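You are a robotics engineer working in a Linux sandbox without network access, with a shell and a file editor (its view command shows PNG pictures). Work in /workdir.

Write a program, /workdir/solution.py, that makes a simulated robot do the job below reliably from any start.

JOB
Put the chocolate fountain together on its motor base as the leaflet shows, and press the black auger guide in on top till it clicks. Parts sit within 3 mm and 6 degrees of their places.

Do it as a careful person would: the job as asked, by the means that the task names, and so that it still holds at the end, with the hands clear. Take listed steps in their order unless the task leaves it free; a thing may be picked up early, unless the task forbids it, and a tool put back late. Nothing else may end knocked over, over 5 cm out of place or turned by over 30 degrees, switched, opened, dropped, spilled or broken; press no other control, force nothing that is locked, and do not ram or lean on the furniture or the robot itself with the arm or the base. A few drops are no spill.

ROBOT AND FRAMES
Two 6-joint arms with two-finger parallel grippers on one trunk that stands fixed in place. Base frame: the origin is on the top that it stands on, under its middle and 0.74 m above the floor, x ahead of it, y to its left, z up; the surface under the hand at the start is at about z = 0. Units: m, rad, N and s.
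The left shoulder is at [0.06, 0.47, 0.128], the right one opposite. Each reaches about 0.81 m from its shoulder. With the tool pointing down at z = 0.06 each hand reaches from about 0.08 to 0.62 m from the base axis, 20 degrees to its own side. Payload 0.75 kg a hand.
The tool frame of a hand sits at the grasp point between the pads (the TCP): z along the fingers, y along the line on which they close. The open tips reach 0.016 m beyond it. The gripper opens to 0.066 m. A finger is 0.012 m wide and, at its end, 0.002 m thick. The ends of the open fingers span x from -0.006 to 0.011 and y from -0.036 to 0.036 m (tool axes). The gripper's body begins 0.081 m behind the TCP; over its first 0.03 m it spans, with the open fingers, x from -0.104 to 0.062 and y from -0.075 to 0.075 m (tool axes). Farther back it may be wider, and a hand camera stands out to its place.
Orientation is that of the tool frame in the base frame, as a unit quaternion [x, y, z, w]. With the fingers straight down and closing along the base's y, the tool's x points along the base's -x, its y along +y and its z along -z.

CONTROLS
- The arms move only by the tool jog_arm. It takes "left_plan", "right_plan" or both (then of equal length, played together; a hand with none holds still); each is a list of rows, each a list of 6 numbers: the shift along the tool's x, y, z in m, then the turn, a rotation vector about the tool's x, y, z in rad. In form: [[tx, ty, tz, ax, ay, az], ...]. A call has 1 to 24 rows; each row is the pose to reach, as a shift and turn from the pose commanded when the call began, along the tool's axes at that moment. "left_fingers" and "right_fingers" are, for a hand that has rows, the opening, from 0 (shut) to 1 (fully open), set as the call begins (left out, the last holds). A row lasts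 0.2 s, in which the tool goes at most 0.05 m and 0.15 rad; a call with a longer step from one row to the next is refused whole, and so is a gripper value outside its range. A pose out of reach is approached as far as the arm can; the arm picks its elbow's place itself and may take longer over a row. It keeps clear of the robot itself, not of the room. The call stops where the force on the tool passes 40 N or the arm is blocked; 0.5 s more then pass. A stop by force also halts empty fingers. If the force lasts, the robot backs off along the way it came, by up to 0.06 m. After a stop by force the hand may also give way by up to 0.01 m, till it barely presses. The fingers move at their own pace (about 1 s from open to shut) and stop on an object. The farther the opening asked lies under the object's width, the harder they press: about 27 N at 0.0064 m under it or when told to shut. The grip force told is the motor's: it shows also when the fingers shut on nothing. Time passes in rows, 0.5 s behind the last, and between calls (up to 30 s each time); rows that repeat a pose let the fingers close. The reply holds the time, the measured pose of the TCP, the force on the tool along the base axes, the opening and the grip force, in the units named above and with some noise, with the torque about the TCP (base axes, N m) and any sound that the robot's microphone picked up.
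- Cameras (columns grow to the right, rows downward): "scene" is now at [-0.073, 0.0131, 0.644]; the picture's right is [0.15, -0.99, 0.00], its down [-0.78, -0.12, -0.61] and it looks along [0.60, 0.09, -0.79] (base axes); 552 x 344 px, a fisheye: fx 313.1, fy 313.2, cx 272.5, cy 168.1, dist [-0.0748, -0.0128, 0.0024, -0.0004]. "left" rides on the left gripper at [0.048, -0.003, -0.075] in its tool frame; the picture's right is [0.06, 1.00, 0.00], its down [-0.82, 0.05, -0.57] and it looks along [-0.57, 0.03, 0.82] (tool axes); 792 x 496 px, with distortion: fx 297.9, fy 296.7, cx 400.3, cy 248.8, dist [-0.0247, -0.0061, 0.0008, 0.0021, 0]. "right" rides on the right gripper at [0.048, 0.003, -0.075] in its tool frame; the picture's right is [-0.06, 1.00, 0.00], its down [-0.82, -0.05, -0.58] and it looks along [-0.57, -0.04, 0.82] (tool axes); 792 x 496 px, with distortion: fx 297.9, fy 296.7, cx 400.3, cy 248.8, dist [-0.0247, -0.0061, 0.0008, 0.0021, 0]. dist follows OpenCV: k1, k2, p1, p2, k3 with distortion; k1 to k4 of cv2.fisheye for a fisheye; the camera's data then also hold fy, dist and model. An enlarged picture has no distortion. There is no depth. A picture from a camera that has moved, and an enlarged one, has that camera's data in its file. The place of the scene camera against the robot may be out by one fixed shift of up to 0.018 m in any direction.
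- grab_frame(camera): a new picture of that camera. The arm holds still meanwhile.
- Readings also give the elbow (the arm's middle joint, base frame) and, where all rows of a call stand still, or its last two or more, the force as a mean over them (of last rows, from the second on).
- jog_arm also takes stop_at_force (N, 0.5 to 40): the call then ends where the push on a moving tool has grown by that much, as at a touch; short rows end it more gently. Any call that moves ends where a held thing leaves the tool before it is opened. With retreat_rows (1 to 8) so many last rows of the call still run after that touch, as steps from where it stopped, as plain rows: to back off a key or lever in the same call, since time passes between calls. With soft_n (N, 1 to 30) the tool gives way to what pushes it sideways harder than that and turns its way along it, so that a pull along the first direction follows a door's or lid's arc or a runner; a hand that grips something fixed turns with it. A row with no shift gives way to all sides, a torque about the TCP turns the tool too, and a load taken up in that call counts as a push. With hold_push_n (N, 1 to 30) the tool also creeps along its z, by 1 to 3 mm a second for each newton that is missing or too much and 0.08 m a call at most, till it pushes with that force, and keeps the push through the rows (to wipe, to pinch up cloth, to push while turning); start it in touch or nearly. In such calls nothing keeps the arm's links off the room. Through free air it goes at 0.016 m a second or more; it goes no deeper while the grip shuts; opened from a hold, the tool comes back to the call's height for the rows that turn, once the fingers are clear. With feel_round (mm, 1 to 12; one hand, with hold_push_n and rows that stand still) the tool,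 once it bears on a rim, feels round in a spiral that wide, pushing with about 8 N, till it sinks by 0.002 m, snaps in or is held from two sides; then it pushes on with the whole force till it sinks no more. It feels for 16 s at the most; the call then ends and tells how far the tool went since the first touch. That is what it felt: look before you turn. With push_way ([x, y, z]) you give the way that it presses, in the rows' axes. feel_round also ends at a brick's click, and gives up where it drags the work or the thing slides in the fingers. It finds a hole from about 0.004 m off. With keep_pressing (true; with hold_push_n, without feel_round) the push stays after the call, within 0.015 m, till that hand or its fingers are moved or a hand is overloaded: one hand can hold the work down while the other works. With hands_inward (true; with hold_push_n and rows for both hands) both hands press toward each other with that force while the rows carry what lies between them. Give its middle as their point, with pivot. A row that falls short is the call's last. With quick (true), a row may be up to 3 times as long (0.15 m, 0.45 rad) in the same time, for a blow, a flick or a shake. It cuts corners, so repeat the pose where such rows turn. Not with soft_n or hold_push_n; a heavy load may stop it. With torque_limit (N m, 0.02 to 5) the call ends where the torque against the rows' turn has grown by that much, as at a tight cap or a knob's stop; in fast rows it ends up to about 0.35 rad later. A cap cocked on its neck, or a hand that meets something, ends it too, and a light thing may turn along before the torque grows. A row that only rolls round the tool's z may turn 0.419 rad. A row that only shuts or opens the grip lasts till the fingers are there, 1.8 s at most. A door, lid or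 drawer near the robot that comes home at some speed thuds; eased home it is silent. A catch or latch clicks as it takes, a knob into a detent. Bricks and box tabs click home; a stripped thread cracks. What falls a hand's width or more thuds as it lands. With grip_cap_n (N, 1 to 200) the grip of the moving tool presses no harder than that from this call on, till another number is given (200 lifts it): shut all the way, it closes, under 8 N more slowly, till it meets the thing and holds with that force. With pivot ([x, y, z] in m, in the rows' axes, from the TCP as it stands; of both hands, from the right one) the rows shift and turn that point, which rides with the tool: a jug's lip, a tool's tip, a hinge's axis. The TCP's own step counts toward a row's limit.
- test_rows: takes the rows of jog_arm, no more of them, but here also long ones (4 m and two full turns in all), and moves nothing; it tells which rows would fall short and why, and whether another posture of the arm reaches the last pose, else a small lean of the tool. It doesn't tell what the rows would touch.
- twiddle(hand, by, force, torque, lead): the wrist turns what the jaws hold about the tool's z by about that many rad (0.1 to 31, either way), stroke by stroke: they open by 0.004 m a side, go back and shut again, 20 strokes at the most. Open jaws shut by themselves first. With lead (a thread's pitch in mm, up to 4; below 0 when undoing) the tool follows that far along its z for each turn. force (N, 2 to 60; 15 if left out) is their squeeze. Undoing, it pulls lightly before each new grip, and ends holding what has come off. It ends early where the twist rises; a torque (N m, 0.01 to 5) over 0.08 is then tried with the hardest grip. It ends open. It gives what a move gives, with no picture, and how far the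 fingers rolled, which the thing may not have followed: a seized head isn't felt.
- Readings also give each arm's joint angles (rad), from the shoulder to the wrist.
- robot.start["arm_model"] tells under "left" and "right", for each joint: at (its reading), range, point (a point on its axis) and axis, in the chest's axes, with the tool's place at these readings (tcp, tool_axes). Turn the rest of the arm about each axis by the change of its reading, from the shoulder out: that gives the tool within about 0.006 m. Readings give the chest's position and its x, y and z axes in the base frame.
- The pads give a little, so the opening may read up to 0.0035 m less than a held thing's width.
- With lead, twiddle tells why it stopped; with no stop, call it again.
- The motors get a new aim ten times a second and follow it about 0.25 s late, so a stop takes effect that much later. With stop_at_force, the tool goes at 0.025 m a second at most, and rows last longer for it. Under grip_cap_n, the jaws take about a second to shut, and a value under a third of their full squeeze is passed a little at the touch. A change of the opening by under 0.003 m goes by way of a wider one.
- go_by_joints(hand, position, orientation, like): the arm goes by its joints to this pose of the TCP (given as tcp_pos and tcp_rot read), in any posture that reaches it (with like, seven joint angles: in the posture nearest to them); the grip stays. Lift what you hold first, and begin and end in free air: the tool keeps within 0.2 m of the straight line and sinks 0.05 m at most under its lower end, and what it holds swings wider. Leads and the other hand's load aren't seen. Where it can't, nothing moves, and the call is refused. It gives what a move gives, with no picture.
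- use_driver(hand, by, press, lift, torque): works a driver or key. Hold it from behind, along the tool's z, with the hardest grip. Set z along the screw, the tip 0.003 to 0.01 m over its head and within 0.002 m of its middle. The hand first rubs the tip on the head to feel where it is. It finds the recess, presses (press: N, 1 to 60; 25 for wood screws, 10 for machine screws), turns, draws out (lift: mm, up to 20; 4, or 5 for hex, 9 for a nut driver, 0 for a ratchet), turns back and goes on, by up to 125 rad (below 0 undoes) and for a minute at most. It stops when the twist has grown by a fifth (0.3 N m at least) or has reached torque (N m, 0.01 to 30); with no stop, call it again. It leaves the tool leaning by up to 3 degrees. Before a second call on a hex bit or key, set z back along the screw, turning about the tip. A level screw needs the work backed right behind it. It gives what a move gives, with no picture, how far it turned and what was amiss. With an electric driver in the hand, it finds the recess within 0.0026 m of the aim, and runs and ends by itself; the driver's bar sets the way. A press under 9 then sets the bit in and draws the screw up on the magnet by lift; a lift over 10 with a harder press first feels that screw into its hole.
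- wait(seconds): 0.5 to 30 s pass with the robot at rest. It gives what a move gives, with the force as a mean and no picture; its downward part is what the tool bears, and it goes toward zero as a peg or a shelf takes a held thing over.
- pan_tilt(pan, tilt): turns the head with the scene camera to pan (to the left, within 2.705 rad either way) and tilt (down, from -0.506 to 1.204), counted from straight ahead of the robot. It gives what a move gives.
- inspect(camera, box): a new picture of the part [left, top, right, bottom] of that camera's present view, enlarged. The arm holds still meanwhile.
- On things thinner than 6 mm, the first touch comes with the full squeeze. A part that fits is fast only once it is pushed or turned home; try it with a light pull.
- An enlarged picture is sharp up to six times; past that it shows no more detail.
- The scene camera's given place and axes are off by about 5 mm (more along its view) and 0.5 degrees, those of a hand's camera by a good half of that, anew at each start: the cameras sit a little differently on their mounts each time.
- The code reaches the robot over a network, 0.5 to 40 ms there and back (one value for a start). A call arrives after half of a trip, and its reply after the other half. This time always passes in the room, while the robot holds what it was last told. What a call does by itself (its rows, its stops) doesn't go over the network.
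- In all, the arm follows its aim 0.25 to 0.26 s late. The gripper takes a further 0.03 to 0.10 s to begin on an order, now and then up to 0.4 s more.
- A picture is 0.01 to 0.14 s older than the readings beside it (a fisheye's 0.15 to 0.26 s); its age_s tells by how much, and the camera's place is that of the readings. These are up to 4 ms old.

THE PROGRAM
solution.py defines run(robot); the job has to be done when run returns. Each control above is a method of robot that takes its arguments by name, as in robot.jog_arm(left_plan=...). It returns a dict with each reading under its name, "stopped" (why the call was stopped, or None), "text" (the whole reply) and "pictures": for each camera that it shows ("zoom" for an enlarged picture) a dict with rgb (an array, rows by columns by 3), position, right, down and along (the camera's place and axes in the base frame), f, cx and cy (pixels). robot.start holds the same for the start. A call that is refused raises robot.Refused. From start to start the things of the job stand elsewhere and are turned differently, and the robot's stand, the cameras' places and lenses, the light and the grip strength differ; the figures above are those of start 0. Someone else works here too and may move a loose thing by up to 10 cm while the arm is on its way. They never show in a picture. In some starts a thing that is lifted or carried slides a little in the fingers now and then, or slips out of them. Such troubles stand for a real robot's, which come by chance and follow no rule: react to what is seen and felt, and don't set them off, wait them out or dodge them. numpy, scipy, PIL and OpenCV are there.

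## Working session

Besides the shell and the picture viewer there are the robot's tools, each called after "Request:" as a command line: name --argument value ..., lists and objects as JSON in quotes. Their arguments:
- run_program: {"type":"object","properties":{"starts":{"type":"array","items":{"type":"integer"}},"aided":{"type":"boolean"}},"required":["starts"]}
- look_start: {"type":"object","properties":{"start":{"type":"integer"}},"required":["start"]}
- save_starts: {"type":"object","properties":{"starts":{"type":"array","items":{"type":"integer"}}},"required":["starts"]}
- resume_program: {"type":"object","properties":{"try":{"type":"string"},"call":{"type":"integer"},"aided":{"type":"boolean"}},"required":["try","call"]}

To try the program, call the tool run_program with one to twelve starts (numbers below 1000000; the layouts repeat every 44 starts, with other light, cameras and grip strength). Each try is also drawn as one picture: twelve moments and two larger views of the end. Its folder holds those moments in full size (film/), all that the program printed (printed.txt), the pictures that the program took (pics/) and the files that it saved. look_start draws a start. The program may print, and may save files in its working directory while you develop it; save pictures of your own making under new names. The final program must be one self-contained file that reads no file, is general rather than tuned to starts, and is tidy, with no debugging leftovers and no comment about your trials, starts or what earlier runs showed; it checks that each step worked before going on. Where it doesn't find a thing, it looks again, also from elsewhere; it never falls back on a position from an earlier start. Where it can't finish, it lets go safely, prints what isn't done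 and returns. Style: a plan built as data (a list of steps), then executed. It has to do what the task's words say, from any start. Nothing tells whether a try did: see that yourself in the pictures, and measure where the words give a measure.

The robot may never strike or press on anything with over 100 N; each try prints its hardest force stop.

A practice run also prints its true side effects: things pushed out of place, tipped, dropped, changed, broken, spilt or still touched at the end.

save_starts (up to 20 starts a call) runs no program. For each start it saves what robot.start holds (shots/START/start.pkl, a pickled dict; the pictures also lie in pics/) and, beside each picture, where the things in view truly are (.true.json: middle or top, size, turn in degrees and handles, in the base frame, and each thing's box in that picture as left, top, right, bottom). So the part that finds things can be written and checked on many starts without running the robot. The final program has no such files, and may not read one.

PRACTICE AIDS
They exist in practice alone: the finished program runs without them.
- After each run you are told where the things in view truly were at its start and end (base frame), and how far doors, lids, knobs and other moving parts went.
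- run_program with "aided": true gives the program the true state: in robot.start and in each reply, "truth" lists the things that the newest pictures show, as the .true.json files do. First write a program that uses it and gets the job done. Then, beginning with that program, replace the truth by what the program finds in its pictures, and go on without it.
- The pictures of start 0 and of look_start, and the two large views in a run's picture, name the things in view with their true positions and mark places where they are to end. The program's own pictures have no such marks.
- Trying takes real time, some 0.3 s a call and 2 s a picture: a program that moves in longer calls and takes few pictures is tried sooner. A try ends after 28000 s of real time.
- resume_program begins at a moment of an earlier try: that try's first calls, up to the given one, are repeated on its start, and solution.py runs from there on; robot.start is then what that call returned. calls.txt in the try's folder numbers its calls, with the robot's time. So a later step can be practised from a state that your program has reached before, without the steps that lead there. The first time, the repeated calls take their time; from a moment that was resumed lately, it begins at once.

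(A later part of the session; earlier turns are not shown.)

```bash
cd /workdir/dev; cat job.py
```

```text
# ---------------------------------------------------------------- the job

# seat: the part's height on its host. entry: how far above the seat it is lined up before it goes on.
# grip: the height at which it is held. lean: how far the hand may lean with it. click: whether it is pressed in.
Step = namedtuple("Step", "part host seat entry grip lean click", defaults=[False])
PLAN = [
    Step("basin", BASE, 0.0620, 0.034, 0.0120, 0.45),
    Step("auger", BASE, 0.0740, 0.022, 0.1345, 1.15),
    Step("column", "basin", 0.0042, 0.134, 0.1220, 1.15),
    Step("large tier", "column", 0.0409, 0.056, 0.0275, 0.85),
    Step("medium tier", "column", 0.0669, 0.053, 0.0275, 0.85),
    Step("small tier", "column", 0.0929, 0.042, 0.0275, 0.85),
    Step("crown", "column", 0.1340, 0.018, 0.0155, 0.85),
    Step("auger guide", "column", 0.1404, 0.014, 0.0220, 0.60, click=True),
]
Move = namedtuple("Move", "cost arm start end lift drop")
Region = namedtuple("Region", "radius height")
PUSH = 7


def opening(step):
    """How far the fingers open to pass the part down to where they hold it."""
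    return min(2 * max(r for r, z in SHAPES[step.part].hull if z > step.grip - 0.006) + 0.026, OPEN_GAP)


class Job:
    def __init__(self, robot):
        self.robot = robot
        self.cell = Cell(robot)
        self.held = None

    # -- moving about

    def travel(self, arm, goal, room, load=None):
        path = room.route(arm.linkage, arm.joints, goal, arm.gap, load)
        if path is None:
            raise Trouble(f"no clear way for the {arm.side} arm")
        self.cell.fixes[arm.side] = np.eye(4)
        arm.go(path)

    def stand_by(self, arm, point, extra=()):
        """Draw the arm back to its own side, with its camera looking at a point."""
        wrist = arm.linkage.shoulder + (0.25, 0, 0.32)
        way = np.asarray(point) - wrist
        lean = np.clip(np.arctan2(np.hypot(*way[:2]) - 0.03, -way[2] - 0.135) - 0.55, 0.2, 0.85)
        R = tool_axes(np.arctan2(way[1], way[0]), lean)
        goal = arm.linkage.solve(pose(wrist + R[:, 2] * arm.linkage.hand, R))
        if abs(goal - arm.joints).max() > 0.12:
            self.travel(arm, goal, self.cell.room(arm, extra=extra))
        if arm.gap < OPEN_GAP - 0.003:
            arm.set_gap(OPEN_GAP)

    def withdraw(self):
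        """Both arms stand by, looking at the tower."""
        for arm in sorted(self.cell.arms.values(), key=lambda arm: arm.tool[2, 3]):
            self.stand_by(arm, raised(self.cell.poses[BASE], 0.16)[:3, 3])

    def rise(self, arm):
        """Lift the empty hand straight up, clear of what stands around it."""
        tips = arm.tool @ pose(PADS)
        tops = [T[2, 3] + SHAPES[name].height for name, T in self.cell.poses.items()
                if np.linalg.norm(T[:2, 3] - tips[:2, 3]) < SHAPES[name].radius + 0.05]
        height = max(tops, default=0.02) + 0.045 - tips[2, 3]
        if height > 0:
            arm.go(arm.path_through(pose(PADS), [raised(tips, height)]), 0.35)

    # -- choosing

    def clear_height(self, name, T):
        """How far above T a part has to be to clear all that stands near."""
        tops = [where[2, 3] + top for other, where in self.cell.poses.items() if other != name
                for radius, top in SHAPES[other].hull
                if np.linalg.norm(where[:2, 3] - T[:2, 3]) < radius + SHAPES[name].radius + 0.035]
        return max(max(tops, default=0.0) - T[2, 3] + 0.03, 0.06)

    def moves(self, step, start, end):
        """The ways in which one arm can take the part from one pose to another, best first."""
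        lift, drop = self.clear_height(step.part, start), self.clear_height(step.part, end)
        lift = max(lift, SHAPES[step.part].height - step.grip + 0.05)
        found = []
        for arm in self.cell.arms.values():
            room = self.cell.room(arm, [step.part])
            take = room.postures(arm.linkage, raised(start, step.grip)[:3, 3], lift, opening(step))
            put = room.postures(arm.linkage, raised(end, step.grip)[:3, 3], drop, opening(step))
            costs = take.cost + put.cost + (LEANS - 0.2) ** 2 + np.where(abs(LEANS) > step.lean, np.inf, 0)
            found += [Move(cost, arm, a, b, lift, drop) for cost, a, b in zip(costs, take.joints, put.joints)
                      if np.isfinite(cost)]
        return sorted(found, key=lambda move: move.cost)

    def choose(self, step, end):
        """The best move of the part to that pose for which there is a clear way, or None."""
        cell = self.cell
        for move in self.moves(step, cell.poses[step.part], end)[:6]:
            arm, load = move.arm, (self.aimed_grip(step, move), SHAPES[step.part].radius)
            if (cell.room(arm).route(arm.linkage, arm.joints, move.start)
                    and cell.room(arm, [step.part]).route(arm.linkage, move.start, move.end, opening(step), load)):
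                return move
        return None

    def aimed_grip(self, step, move):
        """The part's frame in the tool's frame, as the move means to hold it."""
        R = move.arm.linkage.tool(move.start)[:3, :3]
        return pose(PADS - R.T @ UP * step.grip, R.T)

    def goal(self, step, height=0.0):
        """The part's pose so far above its seat."""
        return raised(self.cell.poses[step.host], step.seat + height)

    def free_places(self, step):
        """Places on the table with room for the part, the roomiest first."""
        cell, radius = self.cell, SHAPES[step.part].radius
        spots = grid(0.16, 0.3, 0, 0.04) + (0.25, 0, 0)
        room = -spots[:, :2] @ cell.fence[:, :2].T - cell.fence[:, 2] + 0.02
        for name, T in cell.poses.items():
            size = SHAPES["basin"].radius + 0.03 if name == BASE else SHAPES[name].radius
            room = np.c_[room, np.linalg.norm(spots[:, :2] - T[:2, 3], axis=1) - size]
        room = room.min(1)
        return [pose(spots[k]) for k in np.argsort(-room)[:12] if room[k] > radius + 0.012]

    # -- taking a part

    def look_before_grip(self, arm, name, half):
        """See the part from the hand that is about to take it; the arm learns its errors from that."""
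        cell, shape, T = self.cell, SHAPES[name], self.cell.poses[name]
        cell.settle()
        view = cell.look(arm.side, shape, T, half + 0.005)
        starts = tilted(T, shape, 0.05) if half > 0.01 else [T]
        fit = seek([view], shape, starts, (half,) * 3, FREE, cell.bodies([name]))
        if fit.score < SEEN:
            raise Trouble(f"the {name} isn't where it was")
        local = inverse(arm.tool) @ fit.pose
        arm.correct(local, T, (0.005, 0.005, 0.0007, 0.004, 0.004))
        cell.poses[name] = arm.tool @ local

    def pick(self, step, move):
        """Take the part and lift it clear. Gives its frame in the tool's frame."""
        cell, arm, name, shape = self.cell, move.arm, step.part, SHAPES[step.part]
        self.travel(arm, move.start, cell.room(arm))
        arm.gauge()
        grip = self.aimed_grip(step, move)
        self.look_before_grip(arm, name, 0.028)
        if opening(step) < OPEN_GAP:
            arm.set_gap(opening(step))
        aside = pose(unit(arm.tool[:3, 0] * (-1, -1, 0)) * 0.022 * (name == "basin"))
        arm.bring(grip, aside @ raised(cell.poses[name], shape.height - step.grip + 0.014), 0.004)
        self.look_before_grip(arm, name, 0.008)
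        arm.go(arm.path_through(grip, [aside @ raised(cell.poses[name], 0.002), cell.poses[name]]), 0.25)
        for attempt in range(4):
            self.look_before_grip(arm, name, 0.007)
            miss = way_to(arm.tool @ grip, cell.poses[name])
            if np.linalg.norm(miss[:2]) < 0.0025 and -0.0015 < miss[2] < 0.0025:
                break
            if attempt == 3 and np.linalg.norm(miss[:3]) > 0.004:
                raise Trouble(f"the fingers don't get round the {name}")
            arm.land(grip, cell.poses[name])
        origin = cell.poses[name]
        grip = inverse(arm.tool) @ origin
        arm.set_gap(0.0)
        self.held = (step, move, grip, origin)
        arm.go(arm.path_through(grip, self.way_up(name, origin, move.lift)), 0.35)
        return self.check_grip(arm, name, grip)

    def way_up(self, name, T, lift):
        """Poses that lift a part, drawing it out from under the basin's rim if it stands there."""
        away = (T - self.cell.poses[BASE])[:3, 3] * (1, 1, 0)
        overlap = SHAPES["basin"].radius + SHAPES[name].radius + 0.018 - np.linalg.norm(away)
        if "basin" not in self.cell.tower or overlap < 0 or T[2, 3] > 0.03:
            return [raised(T, lift)]
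        return [raised(T, 0.035)] + [pose(unit(away) * overlap) @ raised(T, height) for height in (0.05, lift)]

    def check_grip(self, arm, name, grip):
        """See from the hand's own camera how the part sits in the fingers."""
        cell, shape = self.cell, SHAPES[name]
        cell.settle()
        T = arm.tool @ grip
        view = cell.look(arm.side, shape, T, 0.015)
        fit = seek([view], shape, tilted(T, shape, 0.05), (0.008,) * 3, FREE, cell.bodies([name]))
        if fit.score < SEEN:
            swung = [arm.tool @ pose(PADS, about(1, angle)) @ pose(-PADS) @ grip for angle in np.arange(-8, 9) * 0.08]
            fit = seek([view], shape, swung, (0.012,) * 3, FREE, cell.bodies([name]))
        if arm.gap < 0.003 or fit.score < FAINT:
            raise Trouble(f"the {name} isn't in the hand")
        cell.poses[name] = fit.pose
        grip = inverse(arm.tool) @ fit.pose
        self.held = self.held[:2] + (grip,) + self.held[3:]
        return grip

    def carry(self, step, move):
        """Take the part and bring it above the move's end. Gives its frame in the tool's frame."""
        arm, grip = move.arm, self.pick(step, move)
        self.travel(arm, move.end, self.cell.room(arm, [step.part]), (grip, SHAPES[step.part].radius))
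        arm.gauge()
        return self.check_grip(arm, step.part, grip)

    # -- putting a part on

    def sight(self, step, arm, grip, half):
        """See the held part against the tower with all three cameras. Gives its frame in the tool's frame anew."""
        cell, name, shape = self.cell, step.part, SHAPES[step.part]
        cell.settle()
        T = cell.poses[name] = arm.tool @ grip
        below = np.clip(T[2, 3] - self.goal(step)[2, 3], 0, 0.06) + 0.03
        region = Region(max(shape.radius, 0.035), shape.height + below)
        views = [cell.look(camera, region, raised(T, -below), half + 0.005)
                 for camera in ("scene", cell.other(arm).side, arm.side)]
        shown = [cell.anchor(view, step.host, span) for view, span in zip(views, (0, 0, half))]
        if not any(shown):
            raise Trouble("the tower isn't where it was")
        starts = tilted(T, shape, 0.04) if half > 0.01 else [T]
        fit = seek(views if shown[2] else views[:2], shape, starts, (half,) * 3, FREE, cell.bodies([name]))
        if fit.score < FAINT:
            return self.check_grip(arm, name, grip)
        arm.correct(grip, fit.pose, (0.001, 0.001, 0.001, 0.01, 0.01))
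        cell.poses[name] = fit.pose
        return inverse(arm.tool) @ fit.pose

    def line_up(self, step, arm, grip, height):
        goal = self.goal(step, height)
        for _ in range(3):
            arm.bring(grip, goal, 0.001)
            grip = self.sight(step, arm, grip, 0.005)
            miss = way_to(arm.tool @ grip, goal)
            if np.linalg.norm(miss[:2]) < 0.0012 and abs(miss[2]) < 0.003 and np.linalg.norm(miss[3:]) < 0.02:
                break
        return grip

    def seat(self, step, arm, grip, drop):
        """Lower the part onto its seat with a light push. Where it catches, line it up anew and feel round."""
        grip = self.sight(step, arm, grip, 0.018)
        arm.bring(grip, self.goal(step, drop - 0.012), 0.003)
        height, caught = step.entry, 0
        while caught < 6:
            grip = self.line_up(step, arm, grip, height)
            arm.press(PUSH, 3.6, **(dict(feel_round=3) if caught % 2 else {}))
            arm.press(1, 2.0)
            grip = self.sight(step, arm, grip, 0.007)
            reached = way_to(self.goal(step), arm.tool @ grip)[2]
            if reached < 0.003 + 0.002 * step.click:
                return grip
            caught += height - reached < 0.04
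            height = min(reached + 0.005, step.entry)
        raise Trouble(f"the {step.part} doesn't go on")

    def click_in(self, step, arm):
        for force in (10, 14, 19, 25, 32):
            if arm.clicked:
                break
            arm.press(force, 2.0)
        arm.press(1, 3.0)

    def let_go(self, step, arm):
        arm.set_gap(min(opening(step), arm.gap + 0.02))
        self.held = None
        self.rise(arm)

    def set_down(self, step, arm, grip, place):
        """Lower the held part onto a place on the table and let go."""
        arm.bring(grip, raised(place, 0.022), 0.002)
        arm.press(3, 2.6)
        self.cell.poses[step.part] = upright(arm.tool @ grip, place[2, 3])
        self.let_go(step, arm)

    def inspect(self, step, watcher):
        """See that the part sits in its place, with the hands clear."""
        cell, name, shape, goal = self.cell, step.part, SHAPES[step.part], self.goal(step)
        cell.settle()
        region = Region(max(shape.radius, 0.035), shape.height + 0.04)
        views = [cell.look(camera, region, raised(goal, -0.03), 0.01) for camera in ("scene", watcher.side)]
        for view in views:
            cell.anchor(view, step.host)
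        fit = seek(views, shape, [cell.poses[name]], (0.007,) * 3, FREE, cell.bodies([name]))
        miss = way_to(fit.pose, goal)
        cell.poses[name] = fit.pose
        if fit.score < FAINT or np.linalg.norm(miss[:3]) > 0.0028 or np.linalg.norm(miss[3:]) > 0.08:
            raise Trouble(f"the {name} doesn't sit in its place")
        cell.poses[name] = upright(fit.pose, goal[2, 3])

    # -- the steps

    def prepare(self):
        cell = self.cell
        for arm in cell.arms.values():
            self.stand_by(arm, (0.27, 0.0, 0.05), extra=[(0.25, 0.0, 0.45, 0.16)])
        self.robot.pan_tilt(pan=0.0, tilt=1.0)
        for arm in cell.arms.values():
            cell.calibrate_hand(arm)
        cell.survey()

    def shift(self, step):
        """Move a part to a free place from which it can be put on."""
        for place in self.free_places(step):
            move = self.moves(step, place, self.goal(step)) and self.choose(step, place)
            if move:
                self.set_down(step, move.arm, self.carry(step, move), place)
                self.withdraw()
                self.cell.confirm(step.part, "scene", place, 0.02)
                return
        raise Trouble(f"the {step.part} is out of reach")

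    def fit_part(self, step):
        cell = self.cell
        self.withdraw()
        cell.follow_tower(step.host)
        move = self.choose(step, self.goal(step))
        if move is None:
            self.shift(step)
            move = self.choose(step, self.goal(step))
        if move is None:
            raise Trouble(f"the {step.part} is out of reach")
        arm = move.arm
        cell.train_on_tower(cell.other(arm), step.host)
        grip = self.carry(step, move)
        arm.clicked = False
        self.seat(step, arm, grip, move.drop)
        if step.click:
            self.click_in(step, arm)
        self.let_go(step, arm)
        self.withdraw()
        self.inspect(step, cell.other(arm))
        cell.tower.append(step.part)

    def recover(self, step):
        """Put back what is held, draw the arms back and look for the part anew."""
        cell = self.cell
        if self.held:
            step, move, grip, origin = self.held
            arm = move.arm
            cell.settle()
            if arm.gap > 0.003:
                T = arm.tool @ grip
                arm.go(arm.path_through(grip, [raised(T, self.clear_height(step.part, T))]), 0.35)
                self.travel(arm, move.start, cell.room(arm, [step.part]), (grip, SHAPES[step.part].radius))
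                self.set_down(step, arm, grip, origin)
            self.held = None
        for arm in cell.arms.values():
            self.rise(arm)
        last = cell.poses.pop(step.part, None)
        self.withdraw()
        if not (last is not None and cell.confirm(step.part, "scene", last, 0.012) or cell.find(step.part, {})):
            raise Trouble(f"the {step.part} is lost")


def run(robot):
    job = Job(robot)
    job.prepare()
    for step in PLAN:
        for attempt in range(3):
            try:
                job.fit_part(step)
                break
            except Trouble as trouble:
                print(trouble)
                job.recover(step)
        else:
            return
```

```bash
cd /workdir/dev; cat cell.py; cat room.py
```

```text
# ---------------------------------------------------------------- looking

BASE = "motor base"
ON_TABLE = (0.004, 0.004, 0.0007, 0.004, 0.004, 0.2)
ON_TOWER = (0.003, 0.003, 0.0003, 0.004, 0.004, 1e-4)
FREE = (0.01, 0.01, 0.01, 0.06, 0.06, 0.2)
SEEN, FAINT = 0.42, 0.3


def spun(T, shape):
    """T with each of the spins about its axis that the shape has to be tried at."""
    return [T @ pose(np.zeros(3), about(2, spin)) for spin in shape.spins]


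def tilted(T, shape, angle):
    """T itself and T tilted by this angle to six sides, about the shape's middle."""
    middle = pose(UP * shape.height / 2)
    return [T] + [nudged(T @ middle, np.r_[0, 0, 0, about(2, k * np.pi / 3)[:, 0] * angle]) @ inverse(middle)
                  for k in range(6)]


def aligner(T, goal):
    """The motion that puts T's origin and axis on those of the goal."""
    return nudged(T, way_to(T, goal)) @ inverse(T)


def upright(T, height=0.0):
    """T stood upright at this height, keeping its spin."""
    return pose(np.r_[T[:2, 3], height], turn(turn_between(T[:3, 2], UP)) @ T[:3, :3])


class Cell:
    """The robot with its cameras, and where the parts are known to be."""

    def __init__(self, robot):
        self.robot = robot
        self.arms = {side: Arm(robot, side) for side in ("left", "right")}
        self.lenses = dict(robot.start["pictures"])
        self.scene = camera_pose(self.lenses["scene"])
        self.fixes = {camera: np.eye(4) for camera in ("scene", "left", "right")}
        self.poses = {}
        self.tower = [BASE]
        self.fence = np.array([[1.0, 0.0, -0.5]])

    def other(self, arm):
        return self.arms["right" if arm.side == "left" else "left"]

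    def camera(self, name):
        if name == "scene":
            return self.fixes[name] @ self.scene
        arm = self.arms[name]
        return self.fixes[name] @ arm.tool @ inverse(arm.mount_error) @ arm.mount

    def settle(self):
        reply = self.robot.wait(seconds=0.5)
        for arm in self.arms.values():
            arm.read(reply)

    def picture(self, name, box):
        return self.robot.inspect(camera=name, box=[int(round(edge)) for edge in box])["pictures"]["zoom"]

    def view(self, name, picture):
        given = camera_pose(picture)
        return View(picture, self.fixes[name] @ (given if name == "scene" else self.arms[name].true_camera(given)))

    def look(self, name, shape, T, margin):
        """An enlarged view of the shape at T with a margin around it, or None if that is out of the picture."""
        lens = self.lenses[name]
        size = np.array(lens["rgb"].shape[1::-1])
        ring = about(2, np.arange(12) * np.pi / 6)[:, :, 0] * (shape.radius + margin)
        points = apply(inverse(self.camera(name)) @ T, np.vstack([ring - UP * margin,
                                                                  ring + UP * (shape.height + margin)]))
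        angle = np.arctan2(np.linalg.norm(points[:, :2], axis=1), points[:, 2])
        bent = angle * (1 + lens["dist"][0] * angle ** 2) if name == "scene" else np.tan(np.minimum(angle, 1.3))
        pixels = unit(points[:, :2]) * bent[:, None] * lens["f"] + (lens["cx"], lens["cy"])
        low, high = np.maximum(pixels.min(0), 0), np.minimum(pixels.max(0), size)
        if (high - low < 12).any():
            return None
        middle, half = (low + high) / 2, np.maximum((high - low) / 2, size / 14)
        return self.view(name, self.picture(name, np.r_[np.maximum(middle - half, 0), np.minimum(middle + half, size)]))

    def overview(self, name):
        """All that a camera shows of the table, put together from enlarged pictures."""
        if name == "scene":
            boxes = [(u - 75, v - 75, u + 75, v + 75) for u in (140, 265, 390) for v in (110, 235)]
        else:
            boxes = [(u, v, u + 416, v + 260) for u in (0, 376) for v in (0, 236)]
        return self.view(name, joined([self.picture(name, box) for box in boxes], 800 if name == "scene" else 550))

    def bodies(self, without=()):
        """All that may hide a part: the other parts and the arms."""
        return ([(Balls(arm.balls()), np.eye(4)) for arm in self.arms.values()]
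                + [(SHAPES[name], T) for name, T in self.poses.items() if name not in without])

    def calibrate_hand(self, arm):
        """Find how the hand's camera sits on its mount, from where the open fingertips show."""
        picture = self.picture(arm.side, (200, 110, 600, 360))
        view = View(picture, inverse(arm.nominal.tool(arm.q)) @ camera_pose(picture))
        fit = seek([view], Fingertips(), [np.eye(4)], (0.009,) * 3, (0.004,) * 3 + (0.002,) * 3)
        if fit.score > SEEN:
            arm.mount_error = fit.pose
        return fit.score > SEEN

    def candidates(self, view, name, heights=(0.0,), step=0.003):
        """Places on the table, free of other parts, where the part's outline shows best: (score, pose), best first."""
        shape, found = SHAPES[name], []
        shifts, others = grid(0.06, 0.06, 0, step), self.bodies([name])
        for x, y, z in itertools.product(np.arange(-0.06, 0.55, 0.12), np.arange(-0.42, 0.55, 0.12), heights):
            found += peaks([view], shape, pose([x, y, z]), shifts, step, [], 2)
        free = [(score, T) for score, T in found if all(
            np.linalg.norm(T[:2, 3] - where[:2, 3]) > shape.radius + SHAPES[other].radius - 0.035 * (other == "basin")
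            for other, where in self.poses.items() if other != name)]
        fits = [refine([view], shape, T, ON_TABLE[:2] + (0.004,) + ON_TABLE[3:], others, step + 0.001)
                for _, T in sorted(free, key=lambda peak: -peak[0])[:8]]
        return sorted([(fit.score, fit.pose) for fit in fits if fit.count > 20], key=lambda fit: -fit[0])

    def confirm(self, name, camera, T, half):
        """Look closely for a part that should stand near T, and note its pose if it is there."""
        shape, low = SHAPES[name], SHAPES["auger stand"].height * (name == "auger")
        view = self.look(camera, shape, upright(T, low), half + 0.005)
        if view is None:
            return False
        starts = spun(upright(T, low), shape)
        fit = seek([view], shape, starts, (half, half, 0), ON_TABLE[:2] + (0.002,) + ON_TABLE[3:], self.bodies([name]))
        if fit.score < SEEN or fit.count < 25:
            return False
        self.poses[name] = upright(fit.pose, low)
        return True

    def find(self, name, views):
        """Search the whole table for a part: with the scene camera, then with those on the hands."""
        self.poses.pop(name, None)
        if name == "auger":
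            return "auger stand" in self.poses and self.confirm(name, "scene", self.poses["auger stand"], 0.005)
        for camera in ("scene", "left", "right"):
            if camera not in views:
                views[camera] = self.overview(camera)
            for score, T in self.candidates(views[camera], name)[:1]:
                if score > 0.57 and self.confirm(name, camera, T, 0.008):
                    return True
        return False

    def level_scene(self, view):
        """Correct the scene camera's height and tilt by the two widest parts, which stand on the table."""
        for name in ("basin", BASE):
            found = self.candidates(view, name, (-0.016, 0.0, 0.016), 0.005)
            close = found and self.look("scene", SHAPES[name], found[0][1], 0.012)
            if close:
                fit = seek([close], SHAPES[name], [found[0][1]], (0.012,) * 3, (0.02,) * 6, self.bodies([name]))
                if fit.score > SEEN:
                    self.poses[name] = fit.pose
        if self.poses:
            mean = np.mean(list(self.poses.values()), axis=0)
            table = pose(mean[:3, 3], turn(turn_between(UP, unit(mean[:3, 2]))))
            self.fixes["scene"] = upright(table) @ inverse(table)
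            view.camera = self.fixes["scene"] @ view.camera
            self.poses = {name: upright(self.fixes["scene"] @ T) for name, T in self.poses.items()}

    def survey(self):
        """Find all parts, and fence in the area in which they stand."""
        self.scene = camera_pose(self.picture("scene", (0, 0, 200, 200)))
        views = {"scene": self.overview("scene")}
        self.level_scene(views["scene"])
        for name in sorted(SHAPES, key=lambda name: -SHAPES[name].radius):
            if name not in self.poses:
                self.find(name, views)
        self.fence_in()

    def fence_in(self):
        ring = about(2, np.arange(16) * np.pi / 8)[:, :2, 0]
        rims = [T[:2, 3] + ring * SHAPES[name].radius for name, T in self.poses.items()]
        if rims:
            self.fence = ConvexHull(np.vstack(rims)).equations

    def room(self, arm, without=(), extra=()):
        """The room for an arm's moves, leaving out the parts named."""
        cylinders = [(*self.scene[:2, 3], 0.04, 0.8), (*self.scene[:2, 3], 0.06, 0.04), *extra]
        for x, y, _ in (each.nominal.shoulder for each in self.arms.values()):
            cylinders += [(x, y, 0.115, 0.025), (x, y, 0.08, 0.085), (x, y, 0.05, 0.16)]
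        for name, T in self.poses.items():
            if name not in without:
                cylinders += [(*T[:2, 3], radius, T[2, 3] + top) for radius, top in SHAPES[name].hull]
        return Room(cylinders, self.fence, self.other(arm).balls())

    def tower_body(self, host):
        """The host part with all that has been put on after it, in the host's frame."""
        names = [name for name in self.tower[self.tower.index(host):] if name != "auger" or "column" not in self.tower]
        return names, Stack([(SHAPES[name], inverse(self.poses[host]) @ self.poses[name]) for name in names])

    def follow_tower(self, host):
        """Note where the tower stands now, as the scene camera sees it."""
        (names, body), T = self.tower_body(host), self.poses[host]
        for half in (0.007, 0.11):
            view = self.look("scene", body, T, half + 0.005)
            fit = seek([view], body, [T], (half, half, 0), ON_TOWER, self.bodies(names))
            if fit.score > 0.5:
                for name in self.tower:
                    self.poses[name] = pose(np.r_[fit.pose[:2, 3] - T[:2, 3], 0]) @ self.poses[name]
                return
        raise Trouble("the tower doesn't show")

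    def train_on_tower(self, arm, host):
        """Correct a watching hand's camera so that it sees the tower where the scene camera does."""
        (names, body), T = self.tower_body(host), self.poses[host]
        self.settle()
        for half in (0.055, 0.01):
            self.fixes[arm.side] = np.eye(4)
            view = self.look(arm.side, body, T, half + 0.004)
            starts = tilted(T, body, 0.05) if half > 0.01 else [T]
            fit = seek([view], body, starts, (half,) * 3, (0.02,) * 3 + (0.06, 0.06, 1e-4), self.bodies(names))
            if fit.score < FAINT:
                raise Trouble(f"the {arm.side} hand's camera doesn't see the tower")
            seen = inverse(arm.tool) @ fit.pose
            arm.correct(seen, T, (0.002, 0.002, 0.002, 0.004, 0.004))
            self.fixes[arm.side] = aligner(arm.tool @ seen, T)

    def anchor(self, view, host, half=0.0):
        """Correct a view's camera so that it sees the tower where that is known to stand. Tells whether it shows."""
        (names, body), T = self.tower_body(host), self.poses[host]
        if half:
            fit = seek([view], body, [T], (half,) * 3, FREE[:5] + (1e-4,), self.bodies(names))
        else:
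            fit = refine([view], body, T, (0.002,) * 3 + (0.01, 0.01, 1e-4), self.bodies(names), 0.003)
        shows = fit.score > SEEN and fit.count > 50
        if shows:
            view.camera = aligner(fit.pose, T) @ view.camera
        return shows


# ---------------------------------------------------------------- planning

LEANS = np.arange(-8, 9) * 0.14
HEADINGS = np.arange(-12, 12) * np.pi / 12
CLUTTER_HEIGHT = 0.065
SIDE_LIMIT = 0.575
Posture = namedtuple("Posture", "cost joints")


class Room:
    """What an arm has to keep clear of: upright cylinders, the other arm, and whatever surrounds the work area."""

    def __init__(self, cylinders, fence, other_arm):
        self.cylinders = np.array(cylinders, float)
        self.fence = fence
        self.other_arm = other_arm

    def beyond(self, points):
        """How far the points lie outside the work area, and how far of that is away from the robot."""
        outside = points[..., :2] @ self.fence[:, :2].T + self.fence[:, 2]
        return outside.max(-1), outside[..., self.fence[:, 0] > 0.7].max(-1, initial=-1)

    def gaps(self, points, width=0.0, skip=None):
        """The distance from points, or level discs of this radius, to the nearest thing."""
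        x, y, z = np.moveaxis(points[..., None, :3], -1, 0)
        cx, cy, radius, top = self.cylinders.T
        gaps = np.hypot(np.maximum(np.hypot(x - cx, y - cy) - radius - width, 0), np.maximum(z - top, 0))
        if skip is not None:
            gaps = np.where(skip, 1.0, gaps)
        outside, ahead = self.beyond(points)
        clutter = np.clip(CLUTTER_HEIGHT + 1.5 * (ahead + width - 0.02), CLUTTER_HEIGHT, 0.27)
        around = np.hypot(np.maximum(0.04 - outside - width, 0), np.maximum(points[..., 2] - clutter, 0))
        return np.min([gaps.min(-1), around, SIDE_LIMIT - abs(points[..., 1]) - width], axis=0)

    def clearances(self, linkage, q, gap=OPEN_GAP):
        """The room around each of the arm's balls. The fingers may touch what stands in line with the pads."""
        balls = linkage.balls(q, gap)
        pads = linkage.tool(q)[..., :2, :] @ np.r_[PADS, 1]
        skip = np.zeros(balls.shape[:-1] + (len(self.cylinders),), bool)
        skip[..., FINGERS, :] = np.linalg.norm(pads[..., None, None, :] - self.cylinders[:, :2], axis=-1) < 0.012
        skip[..., UPPER_ARM, :] = np.linalg.norm(self.cylinders[:, :2] - linkage.shoulder[:2], axis=1) < 0.03
        room = np.minimum(self.gaps(balls, skip=skip), balls[..., 2] + 0.005)
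        room[..., HAND] = np.minimum(room[..., HAND], ball_gaps(balls[..., HAND, :], balls[..., UPPER_ARM, :]) - 0.01)
        return np.minimum(room, ball_gaps(balls, self.other_arm) - 0.01) - balls[..., 3]

    def postures(self, linkage, point, rise, gap):
        """For each lean, the best way to bring the pads down onto a point from so far above it."""
        R = tool_axes(linkage.bearing(point) + HEADINGS[:, None], LEANS[:, None, None])
        T = pose(point + np.linspace(rise, 0, 3)[:, None] * UP - R @ PADS, R)
        q = np.concatenate([linkage.solve(T, flip) for flip in (0, 1)], axis=1)
        low, high = linkage.limits
        knee = q[..., 2] - linkage.bend
        usable = (((q > low + 0.12) & (q < high - 0.12)).all((2, 3)) & (knee.min(2) > 0.38)
                  & (abs(np.diff(q, axis=2)).max((2, 3)) < 0.7))
        cost, good = np.full(usable.shape, np.inf), q[usable]
        if len(good):
            room = self.clearances(linkage, good, gap).min((1, 2))
            cost[usable] = (0.4 * good[:, -1, 3] ** 2 + 0.2 * good[:, -1, 5] ** 2
                            + shortfall(abs(good[..., 4]).min(1), 0.35) + shortfall(knee[usable].min(1), 0.75)
                            + np.where(room > 0.004, 1.5 * shortfall(room, 0.025), np.inf))
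        best = cost.argmin(1)
        return Posture(cost.min(1), q[np.arange(len(LEANS)), best, 0])

    def route(self, linkage, start, goal, gap=OPEN_GAP, load=None):
        """The shortest clear joint path among some simple ones. load: the held part's frame and radius."""
        def room(q):
            around = self.clearances(linkage, q, gap)
            if load is None:
                return around
            T = linkage.tool(q) @ load[0]
            tilt = np.hypot(T[:, 0, 2], T[:, 1, 2])
            below = self.gaps(T[:, :3, 3] - UP * load[1] * tilt[:, None], load[1])
            inner = ball_gaps(T[:, None, :3, 3], np.vstack([self.other_arm]))[:, 0] - load[1]
            upper = ball_gaps(T[:, None, :3, 3], linkage.balls(q)[:, UPPER_ARM])[:, 0] - load[1]
            return np.c_[around, below, inner, upper, 0.1 * (T[:, 2, 2] - 0.5)]

        def raised(q, shoulder, elbow):
            pitch = q[4] + (q[1] + q[2] - shoulder - elbow) * np.cos(q[3])
            return np.clip([q[0], shoulder, elbow, q[3], pitch, q[5]], *(linkage.limits + [[0.1], [-0.1]]))

        def length(path):
            return (abs(np.diff(path, axis=0)) * (1, 1, 1, 0.5, 0.5, 0.5)).max(1).sum()

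        needed = np.minimum(room(np.array([start, goal])).min(0) - 0.003, 0.025)
        paths = [[start, goal]]
        for shoulder in np.arange(-0.8, 0.81, 0.16):
            for elbow in np.arange(0.8, 2.41, 0.2):
                first, middle, last = (raised(q, shoulder, elbow) for q in (start, (start + goal) / 2, goal))
                paths += [[start, *stops, goal] for stops in ([first], [middle], [last], [first, last])]
        for path in sorted(paths, key=length):
            legs = (np.linspace(a, b, int(length([a, b]) / 0.04) + 2) for a, b in zip(path, path[1:]))
            if all((room(leg) >= needed).all() for leg in legs):
                return path[1:]
        return None


def ball_gaps(points, balls):
    """The distance from each point to the surface of the nearest ball."""
    apart = np.linalg.norm(points[..., :, None, :3] - balls[..., None, :, :3], axis=-1)
    return (apart - balls[..., None, :, 3]).min(-1)


def shortfall(value, wanted):
    return np.maximum(0, 1 - value / wanted) ** 2
```

```bash
cd /workdir/dev; cat vis.py
```

```text
# ---------------------------------------------------------------- geometry

UP = np.array([0.0, 0.0, 1.0])


def unit(v):
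    return v / np.maximum(np.linalg.norm(v, axis=-1, keepdims=True), 1e-12)


def turn(rotvec):
    return Rotation.from_rotvec(rotvec).as_matrix()


def turn_between(a, b):
    """Rotation vector of the shortest turn from direction a to direction b."""
    cross = np.cross(a, b)
    return unit(cross) * np.arctan2(np.linalg.norm(cross), a @ b)


def about(axis, angle):
    """Rotation matrices about the x, y or z axis (0, 1, 2), one for each angle."""
    R = np.zeros(np.shape(angle) + (3, 3))
    i, j = (axis + 1) % 3, (axis + 2) % 3
    R[..., axis, axis] = 1
    R[..., i, i] = R[..., j, j] = np.cos(angle)
    R[..., j, i], R[..., i, j] = np.sin(angle), -np.sin(angle)
    return R


def rotation_vector(R):
    return Rotation.from_matrix(R).as_rotvec()


def wrapped(angle):
    return (angle + np.pi) % (2 * np.pi) - np.pi


def pose(position, rotation=np.eye(3)):
    out = np.zeros(np.shape(position)[:-1] + (4, 4))
    out[..., :3, 3], out[..., :3, :3], out[..., 3, 3] = position, rotation, 1
    return out


def inverse(T):
    return pose(-T[:3, :3].T @ T[:3, 3], T[:3, :3].T)


def apply(T, points):
    return np.asarray(points) @ T[:3, :3].T + T[:3, 3]


def grid(x, y, z, step):
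    """Shifts that fill a box of these half sizes."""
    ticks = [np.arange(-(half // step), half // step + 0.5) * step for half in (x, y, z)]
    return np.stack(np.meshgrid(*ticks), -1).reshape(-1, 3)


def nudged(T, step):
    """T shifted by step[:3] and turned about its origin by step[3:], in the outer frame's axes."""
    return pose(T[:3, 3] + step[:3], turn(step[3:]) @ T[:3, :3])


def raised(T, height):
    return pose(T[:3, 3] + UP * height, T[:3, :3])


def way_to(T, goal):
    """The step that brings T's origin and z axis onto those of the goal."""
    return np.r_[goal[:3, 3] - T[:3, 3], turn_between(T[:3, 2], goal[:3, 2])]


# ---------------------------------------------------------------- shapes


class Shape:
    """A body of revolution, given in mm: its section, its sharp circles and its outlined walls."""

    spins = (0.0,)

    def __init__(self, section, circles, walls=()):
        self.section = np.array(section, float) / 1000
        self.circles = np.array(circles, float).reshape(-1, 2) / 1000
        self.walls = np.array(walls, float).reshape(-1, 4) / 1000
        self.radius, self.height = self.section.max(axis=0)
        self.hull = [(r, z) for r, z in self.section if (self.section >= (r, z)).all(axis=1).sum() == 1]

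    def edges(self, eye, spacing):
        """Points and tangents of the lines that may show from eye, in the shape's frame."""
        points, tangents = [], []
        for r, z in self.circles:
            a = np.linspace(0, 2 * np.pi, int(np.clip(2 * np.pi * r / spacing, 16, 160)), endpoint=False)
            points.append(np.c_[r * np.cos(a), r * np.sin(a), np.full_like(a, z)])
            tangents.append(np.c_[-np.sin(a), np.cos(a), 0 * a])
        bearing, away = np.arctan2(eye[1], eye[0]), max(np.hypot(eye[0], eye[1]), 1e-6)
        for r0, z0, r1, z1 in self.walls:
            cosine = (r0 + (r1 - r0) * (eye[2] - z0) / (z1 - z0)) / away
            if abs(cosine) < 1:
                count = int(np.clip(abs(z1 - z0) / spacing, 2, 40))
                t = (np.arange(count)[:, None] + 0.5) / count
                for a in bearing + np.arccos(cosine) * np.array([-1, 1]):
                    low, high = (np.array([r * np.cos(a), r * np.sin(a), z]) for r, z in ((r0, z0), (r1, z1)))
                    points.append(low + t * (high - low))
                    tangents.append(np.tile(unit(high - low), (count, 1)))
        return np.vstack(points), np.vstack(tangents)

    def hides(self, points, eye):
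        """Which of the points, in the shape's frame, lie behind its surface as seen from eye."""
        ray = unit(eye - points)
        x, y, z = (points + 0.0012 * ray).T[:, :, None]
        dx, dy, dz = ray.T[:, :, None]
        (r0, z0), (r1, z1) = self.section[:-1].T, self.section[1:].T
        z1 = np.where(abs(z1 - z0) < 1e-6, z0 + 1e-6, z1)
        slope = (r1 - r0) / (z1 - z0)
        r, dr = r0 + slope * (z - z0), slope * dz
        a, b, c = dx * dx + dy * dy - dr * dr, x * dx + y * dy - r * dr, x * x + y * y - r * r
        disc = b * b - a * c
        hidden = np.zeros(len(points), bool)
        for sign in (-1, 1):
            t = (-b + sign * np.sqrt(np.maximum(disc, 0))) / np.where(abs(a) < 1e-12, 1e-12, a)
            share = (z + t * dz - z0) / (z1 - z0)
            hidden |= ((disc > 0) & (t > 0) & (share >= 0) & (share <= 1)).any(axis=1)
        return hidden


class Screw(Shape):
    """A shaft with a right-handed flight, given in mm by its radius, ends, pitch and thickness."""

    spins = tuple(np.arange(16) * np.pi / 8)

    def __init__(self, section, circles, walls, flight):
        super().__init__(section, circles, walls)
        self.radius, self.low, self.high, self.pitch, self.thickness = np.array(flight) / 1000
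        self.hull = [(self.radius, self.high), (0.005, self.height)]

    def edges(self, eye, spacing):
        rise = self.pitch / (2 * np.pi)
        a = np.arange(0, (self.high - self.low) / rise, np.clip(spacing / self.radius, 0.08, 0.4))
        rim = np.c_[self.radius * np.cos(a), self.radius * np.sin(a), self.low + rise * a]
        along = unit(np.c_[-rim[:, 1], rim[:, 0], np.full_like(a, rise)])
        points, tangents = super().edges(eye, spacing)
        half = UP * self.thickness / 2
        return np.vstack([points, rim + half, rim - half]), np.vstack([tangents, along, along])

    def hides(self, points, eye):
        ray = unit(eye - points)
        level = np.maximum((ray[:, :2] ** 2).sum(1), 1e-6)
        middle = -(points[:, :2] * ray[:, :2]).sum(1) / level
        half = np.sqrt(np.maximum(middle ** 2 + (self.radius ** 2 - (points[:, :2] ** 2).sum(1)) / level, 0))
        t = np.linspace(np.maximum(middle - half, 0), np.maximum(middle + half, 0), 12, axis=1)
        x, y, z = np.moveaxis(points[:, None] + t[..., None] * ray[:, None], 2, 0)
        sheet = np.floor((z - self.low) / self.pitch - np.unwrap(np.arctan2(y, x)) / (2 * np.pi))
        crossed = (np.diff(sheet) != 0) & (z[:, 1:] > self.low) & (z[:, :-1] < self.high)
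        return crossed.any(axis=1) | super().hides(points, eye)


class Stack:
    """Several shapes, each at its pose in one frame, taken as one body."""

    def __init__(self, members):
        self.members = members
        self.height = max(T[2, 3] + shape.height for shape, T in members)
        self.radius = max(shape.radius for shape, _ in members)

    def edges(self, eye, spacing):
        found = [(T, *shape.edges(apply(inverse(T), eye), spacing)) for shape, T in self.members]
        return np.vstack([apply(T, p) for T, p, _ in found]), np.vstack([t @ T[:3, :3].T for T, _, t in found])

    def hides(self, points, eye):
        return hidden_by(self.members, points, eye)


class Fingertips:
    """The outline of the open fingers' ends as the hand's own camera sees it, in the tool frame."""

    height = 0.0
    lines = np.array([[(-1.3, 33, 15), (-10, 35, -14)], [(-2.2, 33, 15.1), (8.3, 33, 15.1)],
                      [(8.2, 35, 15), (15.7, 43, -14)]]) / 1000

    def edges(self, eye, spacing):
        lines = np.vstack([self.lines, self.lines * (1, -1, 1)])
        ways = lines[:, 1:] - lines[:, :1]
        points = lines[:, :1] + np.linspace(0.12, 0.88, 12)[:, None] * ways
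        return points.reshape(-1, 3), np.repeat(unit(ways[:, 0]), 12, axis=0)

    def hides(self, points, eye):
        return np.zeros(len(points), bool)


class Balls:
    """A body made of balls (x, y, z, radius) that may stand in a camera's way."""

    def __init__(self, balls):
        self.balls = balls

    def hides(self, points, eye):
        centres, radii = self.balls[:, :3] - eye, self.balls[:, 3]
        depth = unit(points - eye) @ centres.T
        distance = np.linalg.norm(centres, axis=1)
        in_front = (depth > 0) & (depth < np.linalg.norm(points - eye, axis=1)[:, None])
        return (in_front & (distance ** 2 - depth ** 2 < radii ** 2) & (distance > 2 * radii)).any(axis=1)


def hidden_by(bodies, points, eye):
    """Which points are hidden from eye by any of the (shape, pose) pairs."""
    hidden = np.zeros(len(points), bool)
    for shape, T in bodies:
        back = inverse(T)
        hidden[~hidden] = shape.hides(apply(back, points[~hidden]), apply(back, eye))
    return hidden


# ---------------------------------------------------------------- pictures


def camera_pose(picture):
    axes = Rotation.from_matrix(np.array([picture[k] for k in ("right", "down", "along")]).T)
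    return pose(picture["position"], axes.as_matrix())


def joined(pictures, f):
    """One picture of focal length f made of enlarged pictures from one camera."""
    corners = [(np.array([(0, 0), p["rgb"].shape[1::-1]]) - (p["cx"], p["cy"])) * f / p["f"] for p in pictures]
    low, high = np.vstack(corners).min(0), np.vstack(corners).max(0)
    size = tuple(int(n) for n in high - low)
    total, weight = np.zeros(size[::-1] + (3,), np.float32), np.full(size[::-1], 1e-6, np.float32)
    for picture, (corner, _) in zip(pictures, corners):
        rgb, scale = picture["rgb"].astype(np.float32), f / picture["f"]
        warp = np.c_[np.eye(2) * scale, corner - low]
        fade = np.outer(np.hanning(rgb.shape[0]), np.hanning(rgb.shape[1])).astype(np.float32) + 1e-3
        share = cv2.warpAffine(fade, warp, size)
        total += cv2.warpAffine(cv2.GaussianBlur(rgb, (0, 0), 0.4 / scale), warp, size) * share[..., None]
        weight += share
    return dict(pictures[0], rgb=total / weight[..., None], f=f, cx=-low[0], cy=-low[1])


class View:
    """An enlarged picture with its camera's pose and its edges."""

    def __init__(self, picture, camera):
        self.rgb = rgb = picture["rgb"]
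        self.f, self.cx, self.cy = picture["f"], picture["cx"], picture["cy"]
        self.camera = camera
        self.height, self.width = rgb.shape[:2]
        tone = cv2.GaussianBlur(np.log(rgb.astype(np.float32) + 30), (0, 0), 0.8)
        gx, gy = (cv2.Sobel(tone, cv2.CV_32F, *order, scale=0.125) for order in ((1, 0), (0, 1)))
        self.tensor = np.dstack([(gx * gx).mean(2), (gy * gy).mean(2), (gx * gy).mean(2)])
        self.noise = max(2.5 * float(np.sqrt(np.median(self.tensor[rgb.any(axis=2), :2].sum(1)))), 0.006)
        self.fields = {}

    def project(self, points):
        local = (points - self.camera[:3, 3]) @ self.camera[:3, :3]
        return local[..., :2] / np.maximum(local[..., 2:], 1e-3) * self.f + (self.cx, self.cy)

    def inside(self, pixels, margin=3):
        return ((pixels >= margin) & (pixels <= (self.width - 1 - margin, self.height - 1 - margin))).all(-1)

    def pixel_size(self, point):
        return max((point - self.camera[:3, 3]) @ self.camera[:3, 2], 0.02) / self.f

    def strength(self, gradient):
        return gradient ** 2 / (gradient ** 2 + self.noise ** 2)

    def field(self, blur):
        """The thinned edges as doubled-angle vectors, spread over blur pixels."""
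        blur = round(float(blur) * 2) / 2
        if 0 not in self.fields:
            xx, yy, xy = np.moveaxis(self.tensor, 2, 0)
            size = np.sqrt(np.hypot(xx - yy, 2 * xy))
            angle = np.arctan2(2 * xy, xx - yy)
            u, v = np.meshgrid(np.arange(self.width, dtype=np.float32), np.arange(self.height, dtype=np.float32))
            du, dv = np.cos(angle / 2), np.sin(angle / 2)
            ridge = ((size >= cv2.remap(size, u + du, v + dv, cv2.INTER_LINEAR))
                     & (size > cv2.remap(size, u - du, v - dv, cv2.INTER_LINEAR)))
            self.fields[0] = np.dstack([np.cos(angle), np.sin(angle)]) * (ridge * self.strength(size))[..., None]
        if blur not in self.fields:
            spread = cv2.GaussianBlur(self.fields[0], (0, 0), blur) * np.float32(2.5 * blur)
            self.fields[blur] = spread / np.maximum(1, np.linalg.norm(spread, axis=2, keepdims=True))
        return self.fields[blur]

    def crossings(self, pixels, normals, reach):
        """Along each normal: the offsets of edges that run the same way, and their strengths."""
        steps = np.arange(-np.ceil(reach) - 1, np.ceil(reach) + 1.1, 0.5)
        at = (pixels[:, None] + steps[:, None] * normals[:, None]).astype(np.float32)
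        xx, yy, xy = np.moveaxis(cv2.remap(self.tensor, at[..., 0], at[..., 1], cv2.INTER_CUBIC), 2, 0)
        nx, ny = normals.T[:, :, None]
        square = np.maximum(xx * nx * nx + yy * ny * ny + 2 * xy * nx * ny, 0)
        size, agree = np.sqrt(square), np.clip(square / np.maximum(xx + yy, 1e-12), 0, 1)
        before, here, after = size[:, :-2], size[:, 1:-1], size[:, 2:]
        shift = 0.25 * (after - before) / np.maximum(2 * here - before - after, 1e-9)
        peak = (here > before) & (here >= after)
        return steps[1:-1] + shift * peak, peak * self.strength(here) * agree[:, 1:-1] ** 6


def outline(view, shape, T, others=(), spacing=5):
    """World points and picture normals of the shape's edges that show in the view."""
    eye = view.camera[:3, 3]
    own_eye = apply(inverse(T), eye)
    points, tangents = shape.edges(own_eye, spacing * view.pixel_size(apply(T, UP * shape.height / 2)))
    keep = ~shape.hides(points, own_eye)
    points, tangents = apply(T, points[keep]), tangents[keep] @ T[:3, :3].T
    keep = view.inside(view.project(points)) & ~hidden_by(others, points, eye)
    points, tangents = points[keep], tangents[keep]
    along = unit(view.project(points + 1e-4 * tangents) - view.project(points))
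    return points, np.c_[-along[:, 1], along[:, 0]]


def match(view, points, normals, shifts, blur):
    """Mean agreement of the picture's edges with an outline, for each shift of it."""
    field = view.field(max(1.0, blur))
    doubled = np.c_[normals[:, 0] ** 2 - normals[:, 1] ** 2, 2 * normals[:, 0] * normals[:, 1]].astype(np.float32)
    own = ((points - view.camera[:3, 3]) @ view.camera[:3, :3]).astype(np.float32)
    moves = (shifts @ view.camera[:3, :3]).astype(np.float32)
    scores = []
    for block in np.array_split(moves, len(moves) // 4000 + 1):
        x, y, z = (block[:, k, None] + own[:, k] for k in range(3))
        z = np.float32(view.f) / np.maximum(z, np.float32(0.01))
        found = cv2.remap(field, x * z + np.float32(view.cx), y * z + np.float32(view.cy), cv2.INTER_LINEAR)
        scores.append(found.reshape(len(block), -1) @ doubled.ravel())
    return np.concatenate(scores) / len(points)


Fit = namedtuple("Fit", "pose score spread count")


def refine(views, shape, T, sigma, others=(), reach=0.002, prior=None):
    """Fit the shape's pose to the edges of the views. sigma: how far it may lie from the prior pose."""
    prior = T if prior is None else prior
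    stiffness = np.diag(1 / np.asarray(sigma, float) ** 2)
    normal, score, count = stiffness, 0.0, 0
    for width in (1.0, 0.45, 0.2):
        sets = []
        for view in views:
            points, normals = outline(view, shape, T, others)
            if len(points) < 6:
                continue
            pixels = view.project(points)
            arms = points - T[:3, 3]
            ways = [np.broadcast_to(e, arms.shape) for e in np.eye(3)] + [np.cross(e, arms) for e in np.eye(3)]
            slopes = np.array([((view.project(points + 1e-5 * w) - pixels) * normals).sum(1) for w in ways]).T * 1e5
            span = max(width * reach / view.pixel_size(points.mean(0)), 2.0)
            sets.append((slopes, span, *view.crossings(pixels, normals, 1.3 * span)))
        if not sets:
            return Fit(T, 0.0, np.linalg.inv(stiffness), 0)
        off = np.r_[prior[:3, 3] - T[:3, 3], rotation_vector(prior[:3, :3] @ T[:3, :3].T)]
        step = np.zeros(6)
        for tight in (0.55, 0.55, 0.45, 0.45, 0.35, 0.35):
            normal, pull, score, count = stiffness.copy(), stiffness @ off, 0.0, 0
            for slopes, span, offsets, strengths in sets:
                scale = max(tight * span, 0.8)
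                miss = offsets - (slopes @ step)[:, None]
                belief = strengths * np.exp(-0.5 * (miss / scale) ** 2)
                total = belief.sum(1) + 1e-9
                weight = total / (total + 0.3) / (3 * scale) ** 2
                normal += slopes.T @ (slopes * weight[:, None])
                pull += slopes.T @ (weight * (belief * offsets).sum(1) / total)
                score += (strengths * np.exp(-0.5 * (miss / 1.2) ** 2)).max(1).sum()
                count += len(slopes)
            step = np.linalg.solve(normal, pull)
        T = nudged(T, step)
    return Fit(T, score / count, np.linalg.inv(normal), count)


def peaks(views, shape, T, shifts, step, others, count):
    """The shifts of T at which the shape's outline agrees best with the views, as (score, pose)."""
    scores = np.zeros(len(shifts))
    for view in views:
        size = view.pixel_size(apply(T, UP * shape.height / 2))
        points, normals = outline(view, shape, T, others, max(7, step / size))
        if len(points) >= 6:
            some = np.linspace(0, len(points) - 1, min(len(points), 130)).astype(int)
            scores += match(view, points[some], normals[some], shifts, 0.55 * step / size)
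    found = []
    for _ in range(count):
        best = scores.argmax()
        found.append((scores[best], pose(T[:3, 3] + shifts[best], T[:3, :3])))
        scores[np.linalg.norm(shifts - shifts[best], axis=1) < 2.5 * step] = -1
    return found


def best_fit(views, shape, candidates, sigma, others, reach, count):
    """Refine the most promising (score, pose) candidates and keep the best of them."""
    starts = [T for _, T in sorted(candidates, key=lambda candidate: -candidate[0])[:count]]
    fits = [refine(views, shape, T, sigma, others, reach) for T in starts]
    best = int(np.argmax([fit.score for fit in fits]))
    return refine(views, shape, fits[best].pose, sigma, others, 0.001, starts[best])


def seek(views, shape, starts, half, sigma, others=()):
    """The best fit of the shape within a box of these half sizes around any of the starting poses."""
    step = max(max(half) / 9, 0.0007)
    shifts = grid(*half, step)
    candidates = [peak for T in starts for peak in peaks(views, shape, T, shifts, step, others, 2)]
    return best_fit(views, shape, candidates, sigma, others, step + 0.001, 2 + len(starts) // 3)
```

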